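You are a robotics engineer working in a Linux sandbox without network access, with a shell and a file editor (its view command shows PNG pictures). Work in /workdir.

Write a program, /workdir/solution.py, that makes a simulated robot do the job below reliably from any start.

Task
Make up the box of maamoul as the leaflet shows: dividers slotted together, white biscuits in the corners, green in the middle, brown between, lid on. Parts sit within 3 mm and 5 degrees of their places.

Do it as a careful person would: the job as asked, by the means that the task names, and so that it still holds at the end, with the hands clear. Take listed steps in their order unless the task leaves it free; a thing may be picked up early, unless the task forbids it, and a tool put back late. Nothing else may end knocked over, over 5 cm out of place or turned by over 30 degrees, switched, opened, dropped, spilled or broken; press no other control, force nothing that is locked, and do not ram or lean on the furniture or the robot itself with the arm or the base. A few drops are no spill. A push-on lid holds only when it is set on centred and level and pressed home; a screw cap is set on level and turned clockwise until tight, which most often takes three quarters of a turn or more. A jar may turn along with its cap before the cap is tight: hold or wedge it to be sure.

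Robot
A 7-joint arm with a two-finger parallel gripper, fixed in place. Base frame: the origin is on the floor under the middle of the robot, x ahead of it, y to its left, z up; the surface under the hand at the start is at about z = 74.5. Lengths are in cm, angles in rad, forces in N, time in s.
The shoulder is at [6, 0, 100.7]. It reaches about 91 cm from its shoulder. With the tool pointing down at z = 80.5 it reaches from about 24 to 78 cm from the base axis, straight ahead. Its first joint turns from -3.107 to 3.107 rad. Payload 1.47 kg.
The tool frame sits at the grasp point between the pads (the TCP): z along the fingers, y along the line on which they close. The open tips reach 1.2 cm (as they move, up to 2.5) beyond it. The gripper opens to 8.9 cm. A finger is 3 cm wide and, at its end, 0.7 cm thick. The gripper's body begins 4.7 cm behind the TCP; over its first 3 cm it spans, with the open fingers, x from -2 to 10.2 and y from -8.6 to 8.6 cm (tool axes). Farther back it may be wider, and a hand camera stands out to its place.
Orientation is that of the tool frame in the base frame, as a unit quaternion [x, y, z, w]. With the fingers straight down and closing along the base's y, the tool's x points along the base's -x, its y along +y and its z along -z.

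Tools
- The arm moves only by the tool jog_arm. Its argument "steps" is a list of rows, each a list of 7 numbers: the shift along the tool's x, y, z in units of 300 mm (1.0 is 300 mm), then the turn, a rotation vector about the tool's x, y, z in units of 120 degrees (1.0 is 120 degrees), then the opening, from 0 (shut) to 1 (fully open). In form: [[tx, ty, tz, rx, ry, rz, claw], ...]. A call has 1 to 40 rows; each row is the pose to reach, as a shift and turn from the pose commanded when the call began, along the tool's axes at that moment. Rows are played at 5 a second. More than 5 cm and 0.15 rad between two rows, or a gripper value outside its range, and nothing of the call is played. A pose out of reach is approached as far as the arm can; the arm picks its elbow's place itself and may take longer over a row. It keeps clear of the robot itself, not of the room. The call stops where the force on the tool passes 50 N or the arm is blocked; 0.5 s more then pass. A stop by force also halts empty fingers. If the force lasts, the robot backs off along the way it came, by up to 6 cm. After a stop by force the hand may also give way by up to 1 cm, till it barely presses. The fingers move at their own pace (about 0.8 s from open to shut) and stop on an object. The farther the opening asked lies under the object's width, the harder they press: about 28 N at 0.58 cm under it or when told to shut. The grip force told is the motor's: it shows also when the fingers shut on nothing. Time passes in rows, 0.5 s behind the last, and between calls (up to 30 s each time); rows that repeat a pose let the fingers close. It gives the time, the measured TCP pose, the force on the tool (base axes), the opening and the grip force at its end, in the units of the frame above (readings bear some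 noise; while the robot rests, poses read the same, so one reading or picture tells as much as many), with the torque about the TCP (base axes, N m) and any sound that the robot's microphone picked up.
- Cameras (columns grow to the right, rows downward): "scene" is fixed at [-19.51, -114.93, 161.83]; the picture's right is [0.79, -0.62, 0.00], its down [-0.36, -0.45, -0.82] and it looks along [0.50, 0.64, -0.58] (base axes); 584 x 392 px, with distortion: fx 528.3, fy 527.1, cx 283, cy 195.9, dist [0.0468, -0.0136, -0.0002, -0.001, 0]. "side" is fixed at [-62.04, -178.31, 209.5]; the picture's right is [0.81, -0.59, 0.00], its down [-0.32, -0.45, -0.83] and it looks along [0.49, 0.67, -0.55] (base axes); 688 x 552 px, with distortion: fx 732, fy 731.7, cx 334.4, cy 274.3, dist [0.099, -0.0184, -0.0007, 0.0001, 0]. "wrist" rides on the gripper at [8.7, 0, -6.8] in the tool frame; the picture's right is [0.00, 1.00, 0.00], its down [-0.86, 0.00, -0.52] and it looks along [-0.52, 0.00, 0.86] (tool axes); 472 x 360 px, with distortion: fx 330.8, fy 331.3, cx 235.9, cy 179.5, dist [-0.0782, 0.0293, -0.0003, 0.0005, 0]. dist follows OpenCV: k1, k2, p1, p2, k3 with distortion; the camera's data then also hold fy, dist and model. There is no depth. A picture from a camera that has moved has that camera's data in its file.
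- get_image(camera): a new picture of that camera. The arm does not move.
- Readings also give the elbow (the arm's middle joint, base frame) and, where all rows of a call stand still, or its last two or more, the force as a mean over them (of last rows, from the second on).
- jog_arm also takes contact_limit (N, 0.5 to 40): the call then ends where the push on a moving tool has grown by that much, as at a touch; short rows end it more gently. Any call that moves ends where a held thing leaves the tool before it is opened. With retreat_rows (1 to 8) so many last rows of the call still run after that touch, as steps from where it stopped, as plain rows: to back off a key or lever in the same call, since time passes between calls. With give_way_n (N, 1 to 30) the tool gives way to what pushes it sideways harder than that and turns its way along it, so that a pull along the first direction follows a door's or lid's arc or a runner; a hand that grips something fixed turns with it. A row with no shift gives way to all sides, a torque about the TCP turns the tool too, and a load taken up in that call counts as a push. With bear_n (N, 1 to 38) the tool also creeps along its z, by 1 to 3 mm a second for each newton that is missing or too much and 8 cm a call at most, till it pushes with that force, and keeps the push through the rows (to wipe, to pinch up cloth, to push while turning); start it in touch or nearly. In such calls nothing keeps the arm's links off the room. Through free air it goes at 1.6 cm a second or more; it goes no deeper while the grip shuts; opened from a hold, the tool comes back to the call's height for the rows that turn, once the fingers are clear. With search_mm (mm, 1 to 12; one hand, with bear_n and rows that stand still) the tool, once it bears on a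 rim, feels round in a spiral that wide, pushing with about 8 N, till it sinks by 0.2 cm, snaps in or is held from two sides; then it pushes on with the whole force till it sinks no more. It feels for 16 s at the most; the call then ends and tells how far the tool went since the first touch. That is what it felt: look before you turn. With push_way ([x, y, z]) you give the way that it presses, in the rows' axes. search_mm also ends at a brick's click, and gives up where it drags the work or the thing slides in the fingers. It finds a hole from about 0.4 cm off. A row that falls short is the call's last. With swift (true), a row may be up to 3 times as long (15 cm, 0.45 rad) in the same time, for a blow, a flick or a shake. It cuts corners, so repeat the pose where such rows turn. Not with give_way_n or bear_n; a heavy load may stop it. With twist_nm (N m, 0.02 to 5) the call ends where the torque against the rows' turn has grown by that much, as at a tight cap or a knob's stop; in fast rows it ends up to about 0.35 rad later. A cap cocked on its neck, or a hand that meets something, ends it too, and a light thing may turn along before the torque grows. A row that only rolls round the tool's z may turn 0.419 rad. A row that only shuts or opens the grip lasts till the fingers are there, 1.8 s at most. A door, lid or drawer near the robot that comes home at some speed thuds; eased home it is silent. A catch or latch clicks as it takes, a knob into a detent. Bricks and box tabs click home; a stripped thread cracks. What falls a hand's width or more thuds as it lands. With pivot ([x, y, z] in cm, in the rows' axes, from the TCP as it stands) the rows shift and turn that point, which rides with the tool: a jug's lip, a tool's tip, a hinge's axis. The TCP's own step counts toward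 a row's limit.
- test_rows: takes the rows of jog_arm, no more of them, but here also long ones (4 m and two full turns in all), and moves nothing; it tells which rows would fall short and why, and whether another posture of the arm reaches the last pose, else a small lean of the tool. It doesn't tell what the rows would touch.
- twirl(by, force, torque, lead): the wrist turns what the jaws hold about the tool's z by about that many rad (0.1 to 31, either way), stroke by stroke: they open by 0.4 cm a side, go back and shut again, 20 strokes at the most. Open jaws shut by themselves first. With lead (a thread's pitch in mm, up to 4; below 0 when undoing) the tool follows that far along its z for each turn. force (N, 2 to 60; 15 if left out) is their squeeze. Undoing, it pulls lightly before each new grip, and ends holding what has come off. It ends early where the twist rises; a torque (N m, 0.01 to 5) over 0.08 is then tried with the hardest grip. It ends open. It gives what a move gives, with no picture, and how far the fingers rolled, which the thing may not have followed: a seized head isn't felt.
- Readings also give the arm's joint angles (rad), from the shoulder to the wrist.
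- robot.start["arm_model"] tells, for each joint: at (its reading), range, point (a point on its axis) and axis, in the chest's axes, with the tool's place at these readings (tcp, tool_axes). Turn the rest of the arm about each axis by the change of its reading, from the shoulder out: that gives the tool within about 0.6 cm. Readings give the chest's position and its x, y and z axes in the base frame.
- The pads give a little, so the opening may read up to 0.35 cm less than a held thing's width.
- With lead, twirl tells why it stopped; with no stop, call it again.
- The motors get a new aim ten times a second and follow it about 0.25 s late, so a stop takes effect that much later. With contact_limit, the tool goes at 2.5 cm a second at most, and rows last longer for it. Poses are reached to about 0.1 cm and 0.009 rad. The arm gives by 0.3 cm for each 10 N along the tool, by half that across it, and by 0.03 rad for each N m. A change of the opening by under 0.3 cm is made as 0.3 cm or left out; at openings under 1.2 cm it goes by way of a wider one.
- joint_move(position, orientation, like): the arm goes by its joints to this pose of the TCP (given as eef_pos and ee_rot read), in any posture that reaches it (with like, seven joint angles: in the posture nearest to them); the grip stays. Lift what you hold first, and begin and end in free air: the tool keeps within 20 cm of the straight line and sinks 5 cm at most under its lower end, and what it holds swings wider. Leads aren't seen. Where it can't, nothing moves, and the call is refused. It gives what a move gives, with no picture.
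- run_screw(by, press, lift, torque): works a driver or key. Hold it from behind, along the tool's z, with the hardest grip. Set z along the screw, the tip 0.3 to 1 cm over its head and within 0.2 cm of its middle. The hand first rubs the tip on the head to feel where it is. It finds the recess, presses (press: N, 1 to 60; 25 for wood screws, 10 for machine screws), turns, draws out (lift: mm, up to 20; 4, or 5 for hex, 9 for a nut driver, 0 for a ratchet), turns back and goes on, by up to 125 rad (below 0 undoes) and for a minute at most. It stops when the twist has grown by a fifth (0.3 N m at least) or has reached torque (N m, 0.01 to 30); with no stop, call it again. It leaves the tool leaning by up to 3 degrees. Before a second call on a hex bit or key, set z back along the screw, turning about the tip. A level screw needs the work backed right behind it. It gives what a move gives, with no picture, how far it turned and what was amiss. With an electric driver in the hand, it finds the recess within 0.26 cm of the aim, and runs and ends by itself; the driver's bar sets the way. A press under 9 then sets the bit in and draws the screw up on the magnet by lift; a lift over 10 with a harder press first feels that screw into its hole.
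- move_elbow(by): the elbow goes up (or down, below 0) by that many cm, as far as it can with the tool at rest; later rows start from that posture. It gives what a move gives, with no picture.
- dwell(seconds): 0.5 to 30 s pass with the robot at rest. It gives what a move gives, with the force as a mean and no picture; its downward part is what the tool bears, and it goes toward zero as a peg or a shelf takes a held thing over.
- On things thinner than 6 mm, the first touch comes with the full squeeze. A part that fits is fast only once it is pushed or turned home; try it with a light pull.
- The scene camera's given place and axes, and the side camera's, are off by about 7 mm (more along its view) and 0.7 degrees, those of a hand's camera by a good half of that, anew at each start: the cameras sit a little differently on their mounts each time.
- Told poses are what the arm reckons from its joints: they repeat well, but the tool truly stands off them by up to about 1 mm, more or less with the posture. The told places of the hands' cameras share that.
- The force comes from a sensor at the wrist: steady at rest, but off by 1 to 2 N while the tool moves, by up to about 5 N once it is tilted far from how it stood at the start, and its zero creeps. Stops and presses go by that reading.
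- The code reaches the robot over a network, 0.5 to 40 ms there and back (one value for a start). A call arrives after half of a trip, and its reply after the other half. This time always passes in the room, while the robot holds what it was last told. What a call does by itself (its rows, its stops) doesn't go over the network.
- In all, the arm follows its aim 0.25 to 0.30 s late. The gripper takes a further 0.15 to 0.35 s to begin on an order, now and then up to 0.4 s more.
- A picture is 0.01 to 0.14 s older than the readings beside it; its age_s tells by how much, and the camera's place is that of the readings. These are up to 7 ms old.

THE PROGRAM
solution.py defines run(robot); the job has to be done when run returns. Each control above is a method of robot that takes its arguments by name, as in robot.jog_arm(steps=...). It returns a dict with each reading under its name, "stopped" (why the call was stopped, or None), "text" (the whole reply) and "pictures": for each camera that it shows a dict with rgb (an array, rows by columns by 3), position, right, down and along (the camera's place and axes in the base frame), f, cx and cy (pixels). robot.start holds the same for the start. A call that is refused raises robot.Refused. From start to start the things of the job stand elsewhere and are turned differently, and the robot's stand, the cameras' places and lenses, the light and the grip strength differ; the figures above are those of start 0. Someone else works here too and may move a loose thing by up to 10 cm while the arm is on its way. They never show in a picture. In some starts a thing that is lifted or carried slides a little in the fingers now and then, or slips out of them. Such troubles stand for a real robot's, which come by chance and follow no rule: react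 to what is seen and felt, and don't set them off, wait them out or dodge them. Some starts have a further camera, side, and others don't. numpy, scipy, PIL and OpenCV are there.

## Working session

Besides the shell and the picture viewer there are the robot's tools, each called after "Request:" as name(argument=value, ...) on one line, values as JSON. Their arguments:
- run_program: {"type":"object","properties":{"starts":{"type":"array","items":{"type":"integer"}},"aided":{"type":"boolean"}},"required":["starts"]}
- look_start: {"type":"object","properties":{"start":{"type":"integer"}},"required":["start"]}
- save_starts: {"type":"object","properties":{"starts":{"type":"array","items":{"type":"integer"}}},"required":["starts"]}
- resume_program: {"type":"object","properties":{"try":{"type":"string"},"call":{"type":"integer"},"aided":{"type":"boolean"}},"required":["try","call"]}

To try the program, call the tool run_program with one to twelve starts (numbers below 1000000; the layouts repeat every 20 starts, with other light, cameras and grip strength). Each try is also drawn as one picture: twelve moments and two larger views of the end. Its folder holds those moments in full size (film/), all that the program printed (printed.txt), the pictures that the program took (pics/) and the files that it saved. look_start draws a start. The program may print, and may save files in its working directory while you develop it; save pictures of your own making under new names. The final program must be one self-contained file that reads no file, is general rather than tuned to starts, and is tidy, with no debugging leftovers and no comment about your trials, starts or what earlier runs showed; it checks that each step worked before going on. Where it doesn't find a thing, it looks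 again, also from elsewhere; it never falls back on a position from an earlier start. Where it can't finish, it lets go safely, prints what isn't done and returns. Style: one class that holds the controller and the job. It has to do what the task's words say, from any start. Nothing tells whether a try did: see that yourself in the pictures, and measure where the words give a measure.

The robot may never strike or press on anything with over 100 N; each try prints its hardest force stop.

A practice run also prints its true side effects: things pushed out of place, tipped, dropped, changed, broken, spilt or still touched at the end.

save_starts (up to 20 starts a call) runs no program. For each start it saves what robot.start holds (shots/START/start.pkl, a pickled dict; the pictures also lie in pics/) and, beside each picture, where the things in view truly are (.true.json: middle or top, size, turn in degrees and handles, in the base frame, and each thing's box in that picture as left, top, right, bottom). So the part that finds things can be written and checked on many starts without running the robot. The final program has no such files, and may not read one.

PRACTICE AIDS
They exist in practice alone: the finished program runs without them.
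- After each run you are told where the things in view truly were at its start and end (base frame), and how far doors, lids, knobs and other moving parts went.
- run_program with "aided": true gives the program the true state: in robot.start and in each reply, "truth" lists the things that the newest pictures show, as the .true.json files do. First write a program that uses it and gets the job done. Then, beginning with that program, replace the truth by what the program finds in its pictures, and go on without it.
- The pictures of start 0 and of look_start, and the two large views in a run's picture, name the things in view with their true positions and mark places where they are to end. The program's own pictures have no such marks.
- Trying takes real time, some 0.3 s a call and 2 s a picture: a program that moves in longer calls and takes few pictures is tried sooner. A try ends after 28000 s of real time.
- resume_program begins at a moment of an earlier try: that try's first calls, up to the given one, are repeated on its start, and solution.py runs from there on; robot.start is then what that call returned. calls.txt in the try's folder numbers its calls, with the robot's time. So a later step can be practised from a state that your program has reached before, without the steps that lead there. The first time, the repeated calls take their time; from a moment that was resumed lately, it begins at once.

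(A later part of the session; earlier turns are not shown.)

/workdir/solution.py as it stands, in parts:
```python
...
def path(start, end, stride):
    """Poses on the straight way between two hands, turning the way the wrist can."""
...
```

```bash
cd /workdir && sed -n 881,1320p solution.py
```

```text
                      for other in self.blocked)
        return 2 * (1 - room.min(initial=1)) + touches

    def reach(self, hand, slack=0.0):
        """Brings the open fingers down round a thing; a touch may stop them short by the slack."""
        if not self.feel(hand, 3, stride=0.25) and self.hand[2, 3] > hand[2, 3] + slack:
            self.blocked.append(self.hand)
            raise RuntimeError("the fingers met something on their way")

    def is_gripping(self):
        return self.state["finger_force"] > 0.5 and self.state["opening"] > 0.15

    def take_hold(self, shape, pose):
        """Notes how the thing that stood at this pose lies in the fingers, which have centred it."""
        if not self.is_gripping():
            raise RuntimeError(f"the fingers missed the {shape.name}")
        self.held = SimpleNamespace(shape=shape, pose=inv(self.hand) @ pose, source=pose)
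        self.held.pose[1, 3] = 0

    def see_held(self, view):
        """Follows the held thing, which may have slid in the fingers."""
        shape, expected = self.held.shape, self.hand @ self.held.pose
        play = ((0.5, 0.1, 0.03, 0, 0, 0) if shape.round else (1, 0.1, 0, 0, 0, 0.01) if shape.thin
                else (0.5, 0.5, 0.5, 0.1, 0.1, 0.1))
        pose, _ = fit([view], shape, expected, play, (12, 8, 5, 3, 2))
        if agreement(view, shape, pose) > 0.4:
            if not shape.round or apart(pose, expected) > 0.3:
                self.held.pose = inv(self.hand) @ pose
        elif not self.is_gripping():
            raise RuntimeError(f"the {shape.name} has {SLIP}")

    def holding_at(self, pose):
        """The hand that brings the held thing to a pose."""
        return pose @ inv(self.held.pose)

    def let_go(self):
        self.grip(self.state["opening"] + (0.35 if self.held.shape.round else 1.0))
        self.held = None
        self.go(raised(self.aim, 5), stride=1.5)

    def put_back(self):
        """Frees the hand: what it still holds is set down where it came from."""
        if self.held and self.is_gripping():
            hand = self.holding_at(self.held.source)
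            self.travel(raised(hand, 2.5))
            self.feel(raised(hand, -0.1), 1.5, stride=0.08)
            self.let_go()
        self.held = None

    # ---------------------------------------------------------- dividers

    def make_room(self, place):
        """Spreads the fingers at a place beside the box, which eases box and tray apart."""
        x, y, _ = (inv(self.box) @ place)[:3, 3]
        if abs(x) > BOX_OUTER[0]:
            x = np.copysign(max(abs(x), BOX_OUTER[0] + 2.5), x)
            hand = leaned(least_twisted(self.box @ step(x, y, -BOX_HEIGHT, rz=np.pi / 2)), 0)
            self.opening = 0.0
            self.travel(raised(hand, BOX_HEIGHT + 0.5))
            self.feel(hand, 3, stride=0.2)
            self.go(raised(self.aim, 0.1))
            self.grip(*np.linspace(0.6, 5.2, 9))
            self.grip(3.0)

    def pinch(self, shape, face, hand):
        """Takes a divider that lies flat by its long edges."""
        self.reach(hand, 0.7)
        self.go(hand)
        self.grip(0.0)
        if self.state["opening"] < 2:
            self.grip(self.state["opening"] + 1)
            raise RuntimeError("the fingers missed the fallen divider's edges")
        self.take_hold(shape, face)

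    def lift_fallen(self, shape, has_room=False):
        """Lifts a divider that has fallen flat, if there is one to be had; tells whether it did."""
        self.rise(10)
        self.opening = FULL_OPENING
        gap = 0.65 * self.homes[shape.name] + 0.35 * self.box
        views = [self.look_from(viewpoint(facing(place, turn), 33, 0.3)) for place, turn in (
            (gap, -0.8), (gap, 0), (gap, 0.8), (self.box, 0.5), (self.box, -0.5))]
        self.see_box(views[-1])
        face = lying(views, shape.face, (gap + self.box)[:2, 3] / 2, self.table)
        if face is None:
            return False
        # Of two dividers that crowd each other, the other one is tried after each touch.
        if len(self.blocked) % 2 and any(apart(face, p) < 7 for p in self.standing(views[1], shape)):
            return False
        self.opening = DIVIDER_HEIGHT + 0.7
        tips = least_twisted(face)
        slope = np.arcsin(tips[2, 1])
        askew = slope - np.clip(slope, -0.15, 0.15)
        depth = 0.5 + abs(askew)
        hand = min((tips @ step(x=x, rx=-askew) @ step(z=tip_reach(self.opening) - depth)
                    for x in range(-3, 4)),
                   key=lambda h: self.hindrance(h, self.opening) + 0.05 * apart(h, face))
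        if face[2, 3] - abs(slope) < self.table + 0.65 and not has_room:
            self.make_room(hand)
            return self.lift_fallen(shape, has_room=True)
        grasp = inv(face) @ hand
        views.append(self.look_from(raised(hand, 6)))
        face, _ = fit(views, shape.face, face, (0.5, 0.5, 0.5, 0.1, 0.1, 0.1))
        self.pinch(shape, face @ step(rx=-askew * np.sign(grasp[0, 0])), face @ grasp)
        self.go(raised(self.aim, 1.2), stride=0.6)
        return True

    def stand_up(self):
        """Stands the pinched divider on edge across a corner of the box, and gives its pose.

        It is laid there and pinched deeper.  Then the rim keeps it flat while the hand
        rolls over, until the fingers snap onto its faces.
        """
        rests = [self.box @ step(*np.multiply((i, j), BOX_INNER), rz=np.arctan2(i, -j))
                 @ step(-inv(self.held.pose)[0, 3], 4.3, DIVIDER_THICKNESS)
                 for i in (1, -1) for j in (1, -1)]
        rest = max((r for r in rests if abs(twist(self.holding_at(r))) < 2), key=lambda r: norm(r[:2, 3]))
        hand = self.holding_at(rest)
        self.travel(raised(hand, 1.5))
        self.feel(raised(hand, -0.7), 3, stride=0.2)
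        self.grip(DIVIDER_HEIGHT + 0.7)
        hand = raised(hand, rest[2, 3] - 0.7 - lowest_point(hand, self.opening))
        self.pinch(self.held.shape, rest, hand)
        edge = rest @ step(y=-DIVIDER_HEIGHT / 2)
        for roll in np.arange(0.1, 1.0, 0.1):
            face = edge @ step(z=-0.2, rx=-roll) @ step(y=DIVIDER_HEIGHT / 2 * np.cos(roll))
            self.jog([self.holding_at(face)], [0.0], contact_limit=20)
            if self.state["opening"] < 2 * DIVIDER_THICKNESS or norm(self.state["force"]) > 25:
                break
        self.go(raised(self.aim, 2), raised(hand, 2), stride=1)
        if not self.is_gripping() or self.state["opening"] > 2 * DIVIDER_THICKNESS:
            raise RuntimeError("the fallen divider does not turn upright")
        self.feel(raised(hand, -2), 6, stride=0.15)
        self.let_go()
        return raised(rest, DIVIDER_HEIGHT - DIVIDER_THICKNESS)

    def take_divider(self, shape, seat):
        if (self.mishaps or shape.name in self.upset) and self.lift_fallen(shape):
            pose = least_twisted(self.stand_up())
        else:
            pose = least_twisted(min(self.find(shape)[0], key=lambda p: apart(p, self.box @ seat)))
        # Held near one end and with a lean, the divider shows the camera where that end is.
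        tips = step(z=-1.6, ry=-0.22)
        tips[0, 3] = shape.end - 0.8 - (tips @ step(z=tip_reach(0)) @ EYE @ self.mount)[0, 3]
        self.opening = 1.8
        view = self.look_from(viewpoint(pose @ step(x=1), 22, 0.22))
        pose = self.confirm(view, shape, pose, (0.5, 0.5, 0.1, 0, 0, 0.05))
        self.go(raised(leaned(pose @ tips, 0), 2.8))
        pose = self.confirm(self.look(), shape, pose, (0.03, 0.3, 0.03, 0, 0, 0.02))
        self.reach(leaned(pose @ tips, 0))
        self.grip(0.0)
        self.take_hold(shape, pose)
        self.go(raised(self.aim, 1.2), stride=0.6)

    def level_divider(self, seat):
        """Presses the held divider on the rim beside its seat, which levels it in the fingers."""
        wall = step(*unit(seat[:2, 3]) * BOX_GROOVED, DIVIDER_HEIGHT, rz=yaw_of(seat))
        hand = self.holding_at(self.box @ wall)
        self.travel(raised(hand, 3), 0)
        self.feel(raised(hand, -1), 10, stride=0.2)
        pose = inv(self.hand) @ self.box @ wall
        self.held.pose = step(x=pose[0, 3], z=pose[2, 3], ry=turn_of(pose)[1])
        self.go(raised(self.aim, 1.5))

    def enter_grooves(self, mouth):
        """Sinks the held divider past the grooves' mouths, searching in small figures of eight.

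        Gives whether it went in, and the torque about the fingers, which tells which end caught.
        """
        self.settle(self.holding_at(raised(mouth, 0.7)))
        free = self.state
        eights = [mouth @ step(0.17 * np.sin(0.6 * i), 0.13 * np.sin(1.2 * i), z)
                  for i, z in enumerate(np.linspace(0.15, -0.35, 38))]
        sunk = (self.jog([self.holding_at(pose) for pose in eights], contact_limit=10)
                and self.feel(self.holding_at(raised(mouth, -1)), 10, stride=0.2))
        torque = np.subtract(self.state["wrist_torque"], free["wrist_torque"]) @ mouth[:3, 1]
        return sunk and self.state["force"][2] < free["force"][2] + 2, torque

    def slot_in(self, seat):
        """Brings the held divider over its grooves and pushes it home."""
        shape, seat = self.held.shape, inv(self.box) @ least_twisted(self.box @ seat)
        along = -0.04
        for across, turn in ((0, 0), (0, 0), (0.16, 0), (-0.16, 0), (0, 0.01), (0, -0.01)):
            self.look_over(self.holding_at(raised(seat, BOX_DEPTH + 1.2)), 9.5)
            mouth = self.box @ seat @ step(along, across, BOX_DEPTH, rz=turn)
            entered, torque = self.enter_grooves(mouth)
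            if entered:
                home = self.holding_at(mouth)[2, 3] - BOX_DEPTH
                # Fingers on a short divider have to stay above the long one that they cross.
                lowest = home + (-0.6 if shape is LONG else 1.55)
                self.feel(raised(self.aim, lowest - self.aim[2, 3]), 12, stride=0.25)
                if self.hand[2, 3] < home + 2.2:
                    self.let_go()
                    self.press_divider(shape, seat, step())
                    return
            along = np.clip(along + 0.3 * torque, -0.2, 0.15)
            self.go(raised(self.aim, 2.5), stride=0.6)
            self.level_divider(seat)
        raise RuntimeError("the divider does not enter its grooves")

    def press_divider(self, shape, seat, offset):
        """Pushes a divider down toward its higher end, the shut fingertips askew across its edge."""
        share = np.clip(32 * offset[2, 0], -0.54, 0.54)
        tips = least_twisted(self.box @ seat @ step(x=share * shape.end))
        hand = tips @ step(z=tip_reach(0), rz=-np.copysign(0.6, twist(tips)))
        self.opening = 0.0
        self.travel(raised(hand, 3.5), 0)
        self.feel(raised(hand, -0.6), 8, stride=0.25)

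    # ---------------------------------------------------------- biscuits

    def biscuits_in(self, view):
        return [pose for shape in BISCUITS for pose in self.standing(view, shape)]

    def biscuit_grasps(self, pose, tips, others):
        """The hands that reach a biscuit, each with its merit: mostly the room for the fingers."""
        neighbours = [p[:3, 3] for p in others if apart(p, pose) > 2] + [SHOULDER]
        for turn in np.arange(-2.2, 2.21, 0.1):
            place = facing(pose, turn) @ tips
            hand = leaned(place, 2 * BISCUIT_RADIUS)
            hand = raised(hand, max(0, pose[2, 3] + 0.25 - lowest_point(hand, 2 * BISCUIT_RADIUS)))
            near = abs(apply(inv(place), neighbours)[:, :2])
            room = min(norm(np.maximum(abs(near - middle) - half, 0), axis=1).min()
                       for middle, half in (((0, 2.75), (1.5, 0.35)), ((0, 3.2), (0.5, 0.6))))
            yield hand, (min(room - BISCUIT_RADIUS, 0.6) - self.hindrance(hand, 4.8)
                         - 0.1 * abs(turn) - tilt_of(hand) - 0.05 * self.overhang(hand)
                         - max(0, stretch(raised(hand, 7)) - MOST_STRETCH))

    def squeeze_gently(self):
        """Closes on a biscuit a hair's breadth at a time until it is just held."""
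        width, touched = 2 * BISCUIT_RADIUS + 0.07, False
        while width > 3.5:
            # The fingers make no small moves, so each width is reached from a wider one.
            self.grip(width + 0.34, width)
            forces = [self.state["finger_force"]]
            if forces[0] > 0.55:
                forces += [self.robot.dwell(seconds=0.5)["finger_force"] for _ in range(2)]
                touched = True
            if np.mean(forces) > 1.15:
                return
            width -= 0.012 if touched else 0.022

    def find_tumbled(self, shape):
        """Looks all round a biscuit that may lie any way up; gives its pose and an overview."""
        places, overview = self.find(varied(shape, enough=0.5))
        for place in sorted(places, key=lambda p: apart(p, self.homes[LONG.name])):
            middle = raised(place, 1.3)
            hands = [viewpoint(facing(middle, turn), 18, -0.3) for turn in np.linspace(-2.3, 2.3, 7)]
            views = [overview] + [self.look_from(hand, 10) for hand in hands if not self.overhang(hand)]
            pose = tumbled([screened(view, self.box, BOX) for view in views], shape, middle)
            if pose is not None:
                return pose, overview
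        raise RuntimeError(f"it is not clear how the {shape.name} lies")

    def roll_upright(self, shape, pose, others):
        """Holds a tumbled biscuit like a wheel by its axle, and rolls it onto its foot on the tray."""
        axis, axle = pose[:3, 2], apply(pose, 0.7 * UP)
        hand, _ = max(self.biscuit_grasps(step(*axle - 0.7 * UP), step(), others),
                      key=lambda choice: choice[1] - 4 * abs(axis @ choice[0][:3, 1]))
        lean = np.arctan2(axis @ hand[:3, 0], axis[2]) / 5

        def hand_at(place, lean):
            return leaned(place @ step(ry=min(lean, 0.3)) @ step(z=-0.5), 2 * BISCUIT_RADIUS)

        hand = hand_at(step(*axle, rz=yaw_of(hand)), lean)
        self.opening = 4.8
        self.travel(raised(hand, 5))
        self.reach(hand, 0.5)
        self.squeeze_gently()
        self.take_hold(shape, pose)
        tray = least_twisted(self.homes[LONG.name])
        way = np.clip(12 * lean, -4, 4)
        start, end = (hand_at(tray @ step(x=share * way, z=2), -lean) for share in (0.8, -0.2))
        self.travel(raised(start, 2))
        self.reach(start, 0.5)
        self.feel(raised(end, tray[2, 3] + 0.2 - lowest_point(end, self.opening)), 5, stride=0.15)
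        self.let_go()

    def find_upright(self, shape):
        """Like find, for a kind of biscuit of which one may have tumbled: that is set upright."""
        for _ in range(5):
            pose, view = self.find_tumbled(shape)
            if pose[2, 2] > 0.98 and abs(pose[2, 3] - self.table - TRAY_FLOOR) < 0.3:
                return [step(*pose[:3, 3])], view
            self.roll_upright(shape, pose, self.biscuits_in(view))
        raise RuntimeError(f"the {shape.name} does not turn upright")

    def take_biscuit(self, shape, seat):
        # For a corner cell the fingers are set off inward, clear of both walls.
        inward = -0.5 * np.sign(seat[1, 3]) * (seat[0, 3] != 0)
        tips = step(x=inward, z=shape.held_at)
        found, view = self.find_upright(shape) if shape.name in self.upset else self.find(shape)
        others = self.biscuits_in(view)
        pose, hand, merit = max(((p, hand, merit + agreement(view, shape, p)) for p in found
                                 for hand, merit in self.biscuit_grasps(p, tips, others)),
                                key=lambda choice: choice[2])
        grasp = inv(pose) @ hand
        pose = self.confirm(view, shape, step(*pose[:2, 3], self.table + TRAY_FLOOR), (1, 1, 0, 0, 0, 0))
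        self.opening = 4.8
        self.travel(raised(pose @ grasp, 4.5))
        self.reach(raised(pose @ grasp, 3.2))
        pose = self.confirm(self.look(), shape, pose, (1, 1, 0, 0, 0, 0))
        self.reach(pose @ grasp, 0.4)
        self.squeeze_gently()
        self.take_hold(shape, step(*pose[:3, 3], rz=yaw_of(self.hand)))

    def set_in(self, seat):
        """Lowers the held biscuit into its cell as far as the fingers fit, and lets go."""
        self.look_over(self.holding_at(raised(seat, BOX_DEPTH + 1.5)), 9)
        hand = self.holding_at(self.box @ seat)
        dividers = self.box[2, 3] - BOX_DEPTH + DIVIDER_HEIGHT
        hand = raised(hand, dividers + 0.1 - lowest_point(hand, self.opening))
        self.go(raised(hand, 3))
        if not self.feel(hand, 2.5, stride=0.2) and self.hand[2, 3] > hand[2, 3] + 0.3:
            raise RuntimeError("the way into the cell is not free")
        self.let_go()

    def centre_biscuit(self, shape, seat, offset):
        """Slides a biscuit to the middle of its cell with the fingertips resting on its top."""
        start = self.box @ seat @ offset
        hand = raised(facing(start), shape.height + tip_reach(0))
        self.opening = 0.0
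        self.travel(raised(hand, 2), 0)
        if not self.feel(raised(hand, 0.45), 1.5, stride=0.15):
            raise RuntimeError(f"the {shape.name} does not lie flat")
        self.feel(raised(hand, -0.35), 1.0, stride=0.04)
        end = step(*1.1 * ((self.box @ seat) - start)[:2, 3]) @ self.aim
        self.jog([self.aim] * 4 + path(self.aim, end, 0.06) + [end], bear_n=2)
        self.go(raised(self.aim, 1), stride=0.5)

    # --------------------------------------------------------------- lid

    def review(self):
        """Looks whether the biscuits are all still in their places, and sees to those in doubt."""
        view = self.look_at_box()
        offsets = [(part, self.seated(view, *part)) for part in self.packed if part[0].round]
        for part, offset in offsets:
            if offset is None or norm(offset[:3, 3]) > 0.25:
                self.pack(*part, released=True)

    def grasp_lid(self, shape, pose):
        level = step(*pose[:3, 3], rz=yaw_of(pose))
        grasp = inv(level) @ leaned(raised(facing(level), 0.6), KNOB_WIDTH)
        self.opening = 4.5
        view = self.look_from(pose @ raised(grasp, 3))
        pose = self.confirm(view, shape, pose, (0.5, 0.5, 0.3, shape.sway, shape.sway, 0.05))
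        self.reach(pose @ grasp)
        self.grip(0.0)
        self.take_hold(shape, pose)

    def take_lid(self, shape, seat):
        self.review()
        lid = FALLEN_LID if shape.name in self.upset else shape
        self.homes[lid.name] = self.find(lid)[0][0]
        self.grasp_lid(lid, self.homes[lid.name])

    def put_on(self, seat):
        """Sets the held lid on the box, centred and level, and presses it home."""
        place = least_twisted(self.box @ seat, inv(self.held.pose))
        self.see_held(self.look_from(self.holding_at(raised(place, 2)), 10.5))
        home = self.holding_at(place)
        self.settle(raised(home, 1.1))
        self.feel(raised(self.aim, -1.7), 10, stride=0.15)
        if abs(self.hand[2, 3] - home[2, 3]) > 0.4:
            raise RuntimeError("the lid does not go home")
        self.let_go()

    def take_lid_off(self, shape, seat, offset):
        """Takes a lid that sits badly back to where it lay, to begin again."""
        self.grasp_lid(FALLEN_LID, self.box @ seat @ offset)
        self.held.source = least_twisted(self.homes[shape.name], inv(self.held.pose))
        self.put_back()

    # --------------------------------------------------------------- job

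    def pack(self, shape, seat, released=False):
        """Fetches a part and sets it in, then looks and puts it right until it sits in its place."""
        take, set_in, put_right = (
            (self.take_biscuit, self.set_in, self.centre_biscuit) if shape.round else
            (self.take_divider, self.slot_in, self.press_divider) if shape.thin else
            (self.take_lid, self.put_on, self.take_lid_off))
        self.mishaps, self.blocked = 0, []
        tolerance = 0.17 if shape.round else 0.25
        for attempt in range(ATTEMPTS):
            try:
                self.put_back()
                offset = None
                if attempt or released:
                    offset = self.inspect(shape, seat, wrap(0.6 * self.mishaps * released, 1.8))
                if offset is None and released:
                    raise RuntimeError("it does not show in its place")
                if offset is None:
                    take(shape, seat)
                    set_in(seat)
                    released = shape is not LID
                elif norm(offset[:3, 3]) < tolerance and norm(turn_of(offset)) < 0.025:
                    return
                else:
                    put_right(shape, seat, offset)
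                    tolerance = min(tolerance + 0.02, 0.28)
            except self.troubles as trouble:
                print(f"Trouble with a {shape.name}: {str(trouble).split(';')[0]}")
                if self.mishaps or SLIP in str(trouble):
                    self.upset.add(shape.name)
                self.mishaps += 1
                if self.mishaps == MISHAPS:
                    break
        raise RuntimeError(f"a {shape.name} could not be put in its place")

    def run(self):
        top, pitch = DIVIDER_HEIGHT - BOX_DEPTH, 2 * np.array(GROOVE)
        parts = [(LONG, step(y=s * GROOVE[1], z=top)) for s in (1, -1)]
        parts += [(SHORT, step(x=s * GROOVE[0], z=top, rz=np.pi / 2)) for s in (1, -1)]
        for shape, cells in ((WHITE, [(1, 1), (-1, 1), (1, -1), (-1, -1)]),
                             (BROWN, [(1, 0), (0, 1), (0, -1), (-1, 0)]), (GREEN, [(0, 0)])):
            # A biscuit's seat is so turned that the fingers come down over dividers, not walls.
            parts += [(shape, step(*pitch * (i, j), -BOX_DEPTH,
                                   rz=np.pi / 2 - (0.66 * i * j if j else i * np.pi / 2)))
                      for i, j in cells]
        parts.append((LID, step(z=LID_HEIGHT - LID_LIP)))
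        try:
            try:
                self.survey()
            except self.troubles:
                self.survey()
            for part in parts:
                self.pack(*part)
                self.packed.append(part)
            print("The box is made up.")
        except (LookupError, *self.troubles) as trouble:
            left = [shape.name for shape, _ in parts[len(self.packed):]]
            print(f"Stopped: {trouble}. Not in place: {', '.join(left)}.")
        for finish in (self.put_back, self.rest):
            with suppress(*self.troubles):
                finish()


def run(robot):
    MaamoulPacker(robot).run()
```

```bash
cd /workdir && cmp solution.py runs/039_start143/solution.py && cmp solution.py runs/038_start122/solution.py && echo "same as the tested file" && python3 -m py_compile solution.py && for d in runs/038_* runs/039_*; do echo "$d: $(tr '\n' '|' < $d/printed.txt)"; done; python3 - <<'E'
import glob,os,cv2,numpy as np
ims=[]
for s in range(122,134):
    fs=sorted(glob.glob('runs/038_start%d/pics/*wrist.png'%s),key=lambda f:int(os.path.basename(f).split('_')[0]))
    for i in (-5,-1):
        im=cv2.resize(np.uint8(255*(cv2.imread(fs[i])[20:340,70:400]/255.)**.7),None,fx=.75,fy=.75,interpolation=cv2.INTER_AREA)
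        cv2.putText(im,str(s),(4,14),0,.5,(0,255,255),1); ims.append(im)
cv2.imwrite('v/ends038.png',np.vstack([np.hstack(ims[i:i+6]) for i in range(0,24,6)]))
E
```

```text
same as the tested file
runs/038_start122: The box is made up.|
runs/038_start123: The box is made up.|
runs/038_start124: The box is made up.|
runs/038_start125: The box is made up.|
runs/038_start126: The box is made up.|
runs/038_start127: The box is made up.|
runs/038_start128: The box is made up.|
runs/038_start129: The box is made up.|
runs/038_start130: Trouble with a white biscuit: the white biscuit is not where it was|The box is made up.|
runs/038_start131: The box is made up.|
runs/038_start132: The box is made up.|
runs/038_start133: Trouble with a white biscuit: the white biscuit is not where it was|The box is made up.|
runs/039_start134: The box is made up.|
runs/039_start135: The box is made up.|
runs/039_start136: The box is made up.|
runs/039_start137: Trouble with a brown biscuit: the brown biscuit is not where it was|The box is made up.|
runs/039_start138: The box is made up.|
runs/039_start139: The box is made up.|
runs/039_start140: The box is made up.|
runs/039_start141: The box is made up.|
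runs/039_start142: The box is made up.|
runs/039_start143: Trouble with a white biscuit: the white biscuit is not where it was|The box is made up.|
```

View /workdir/v/ends038.png

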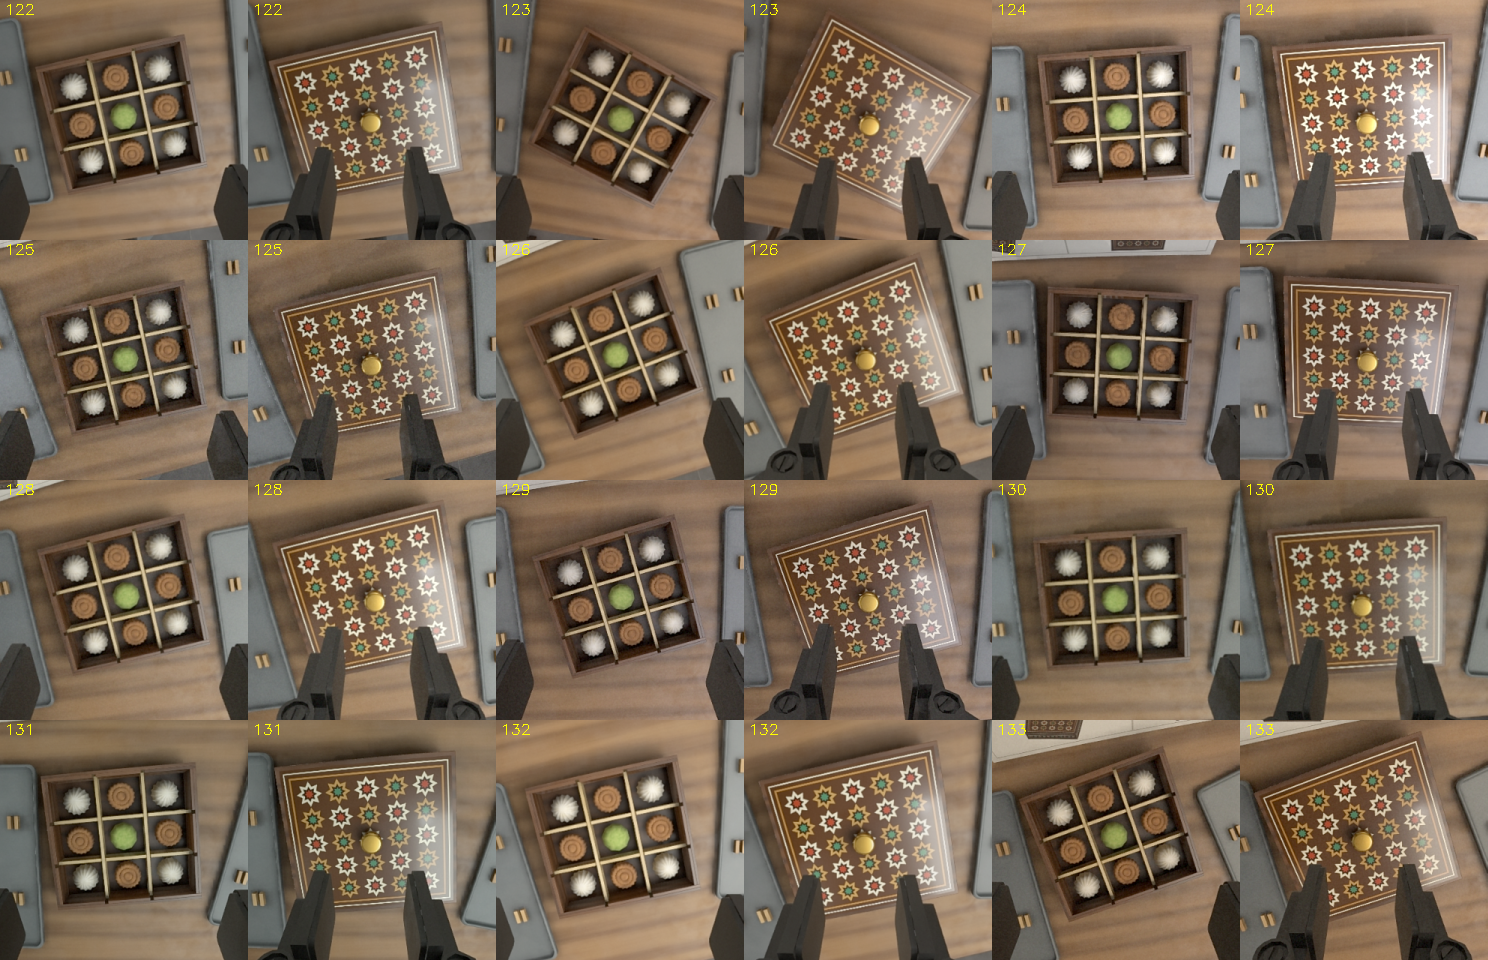

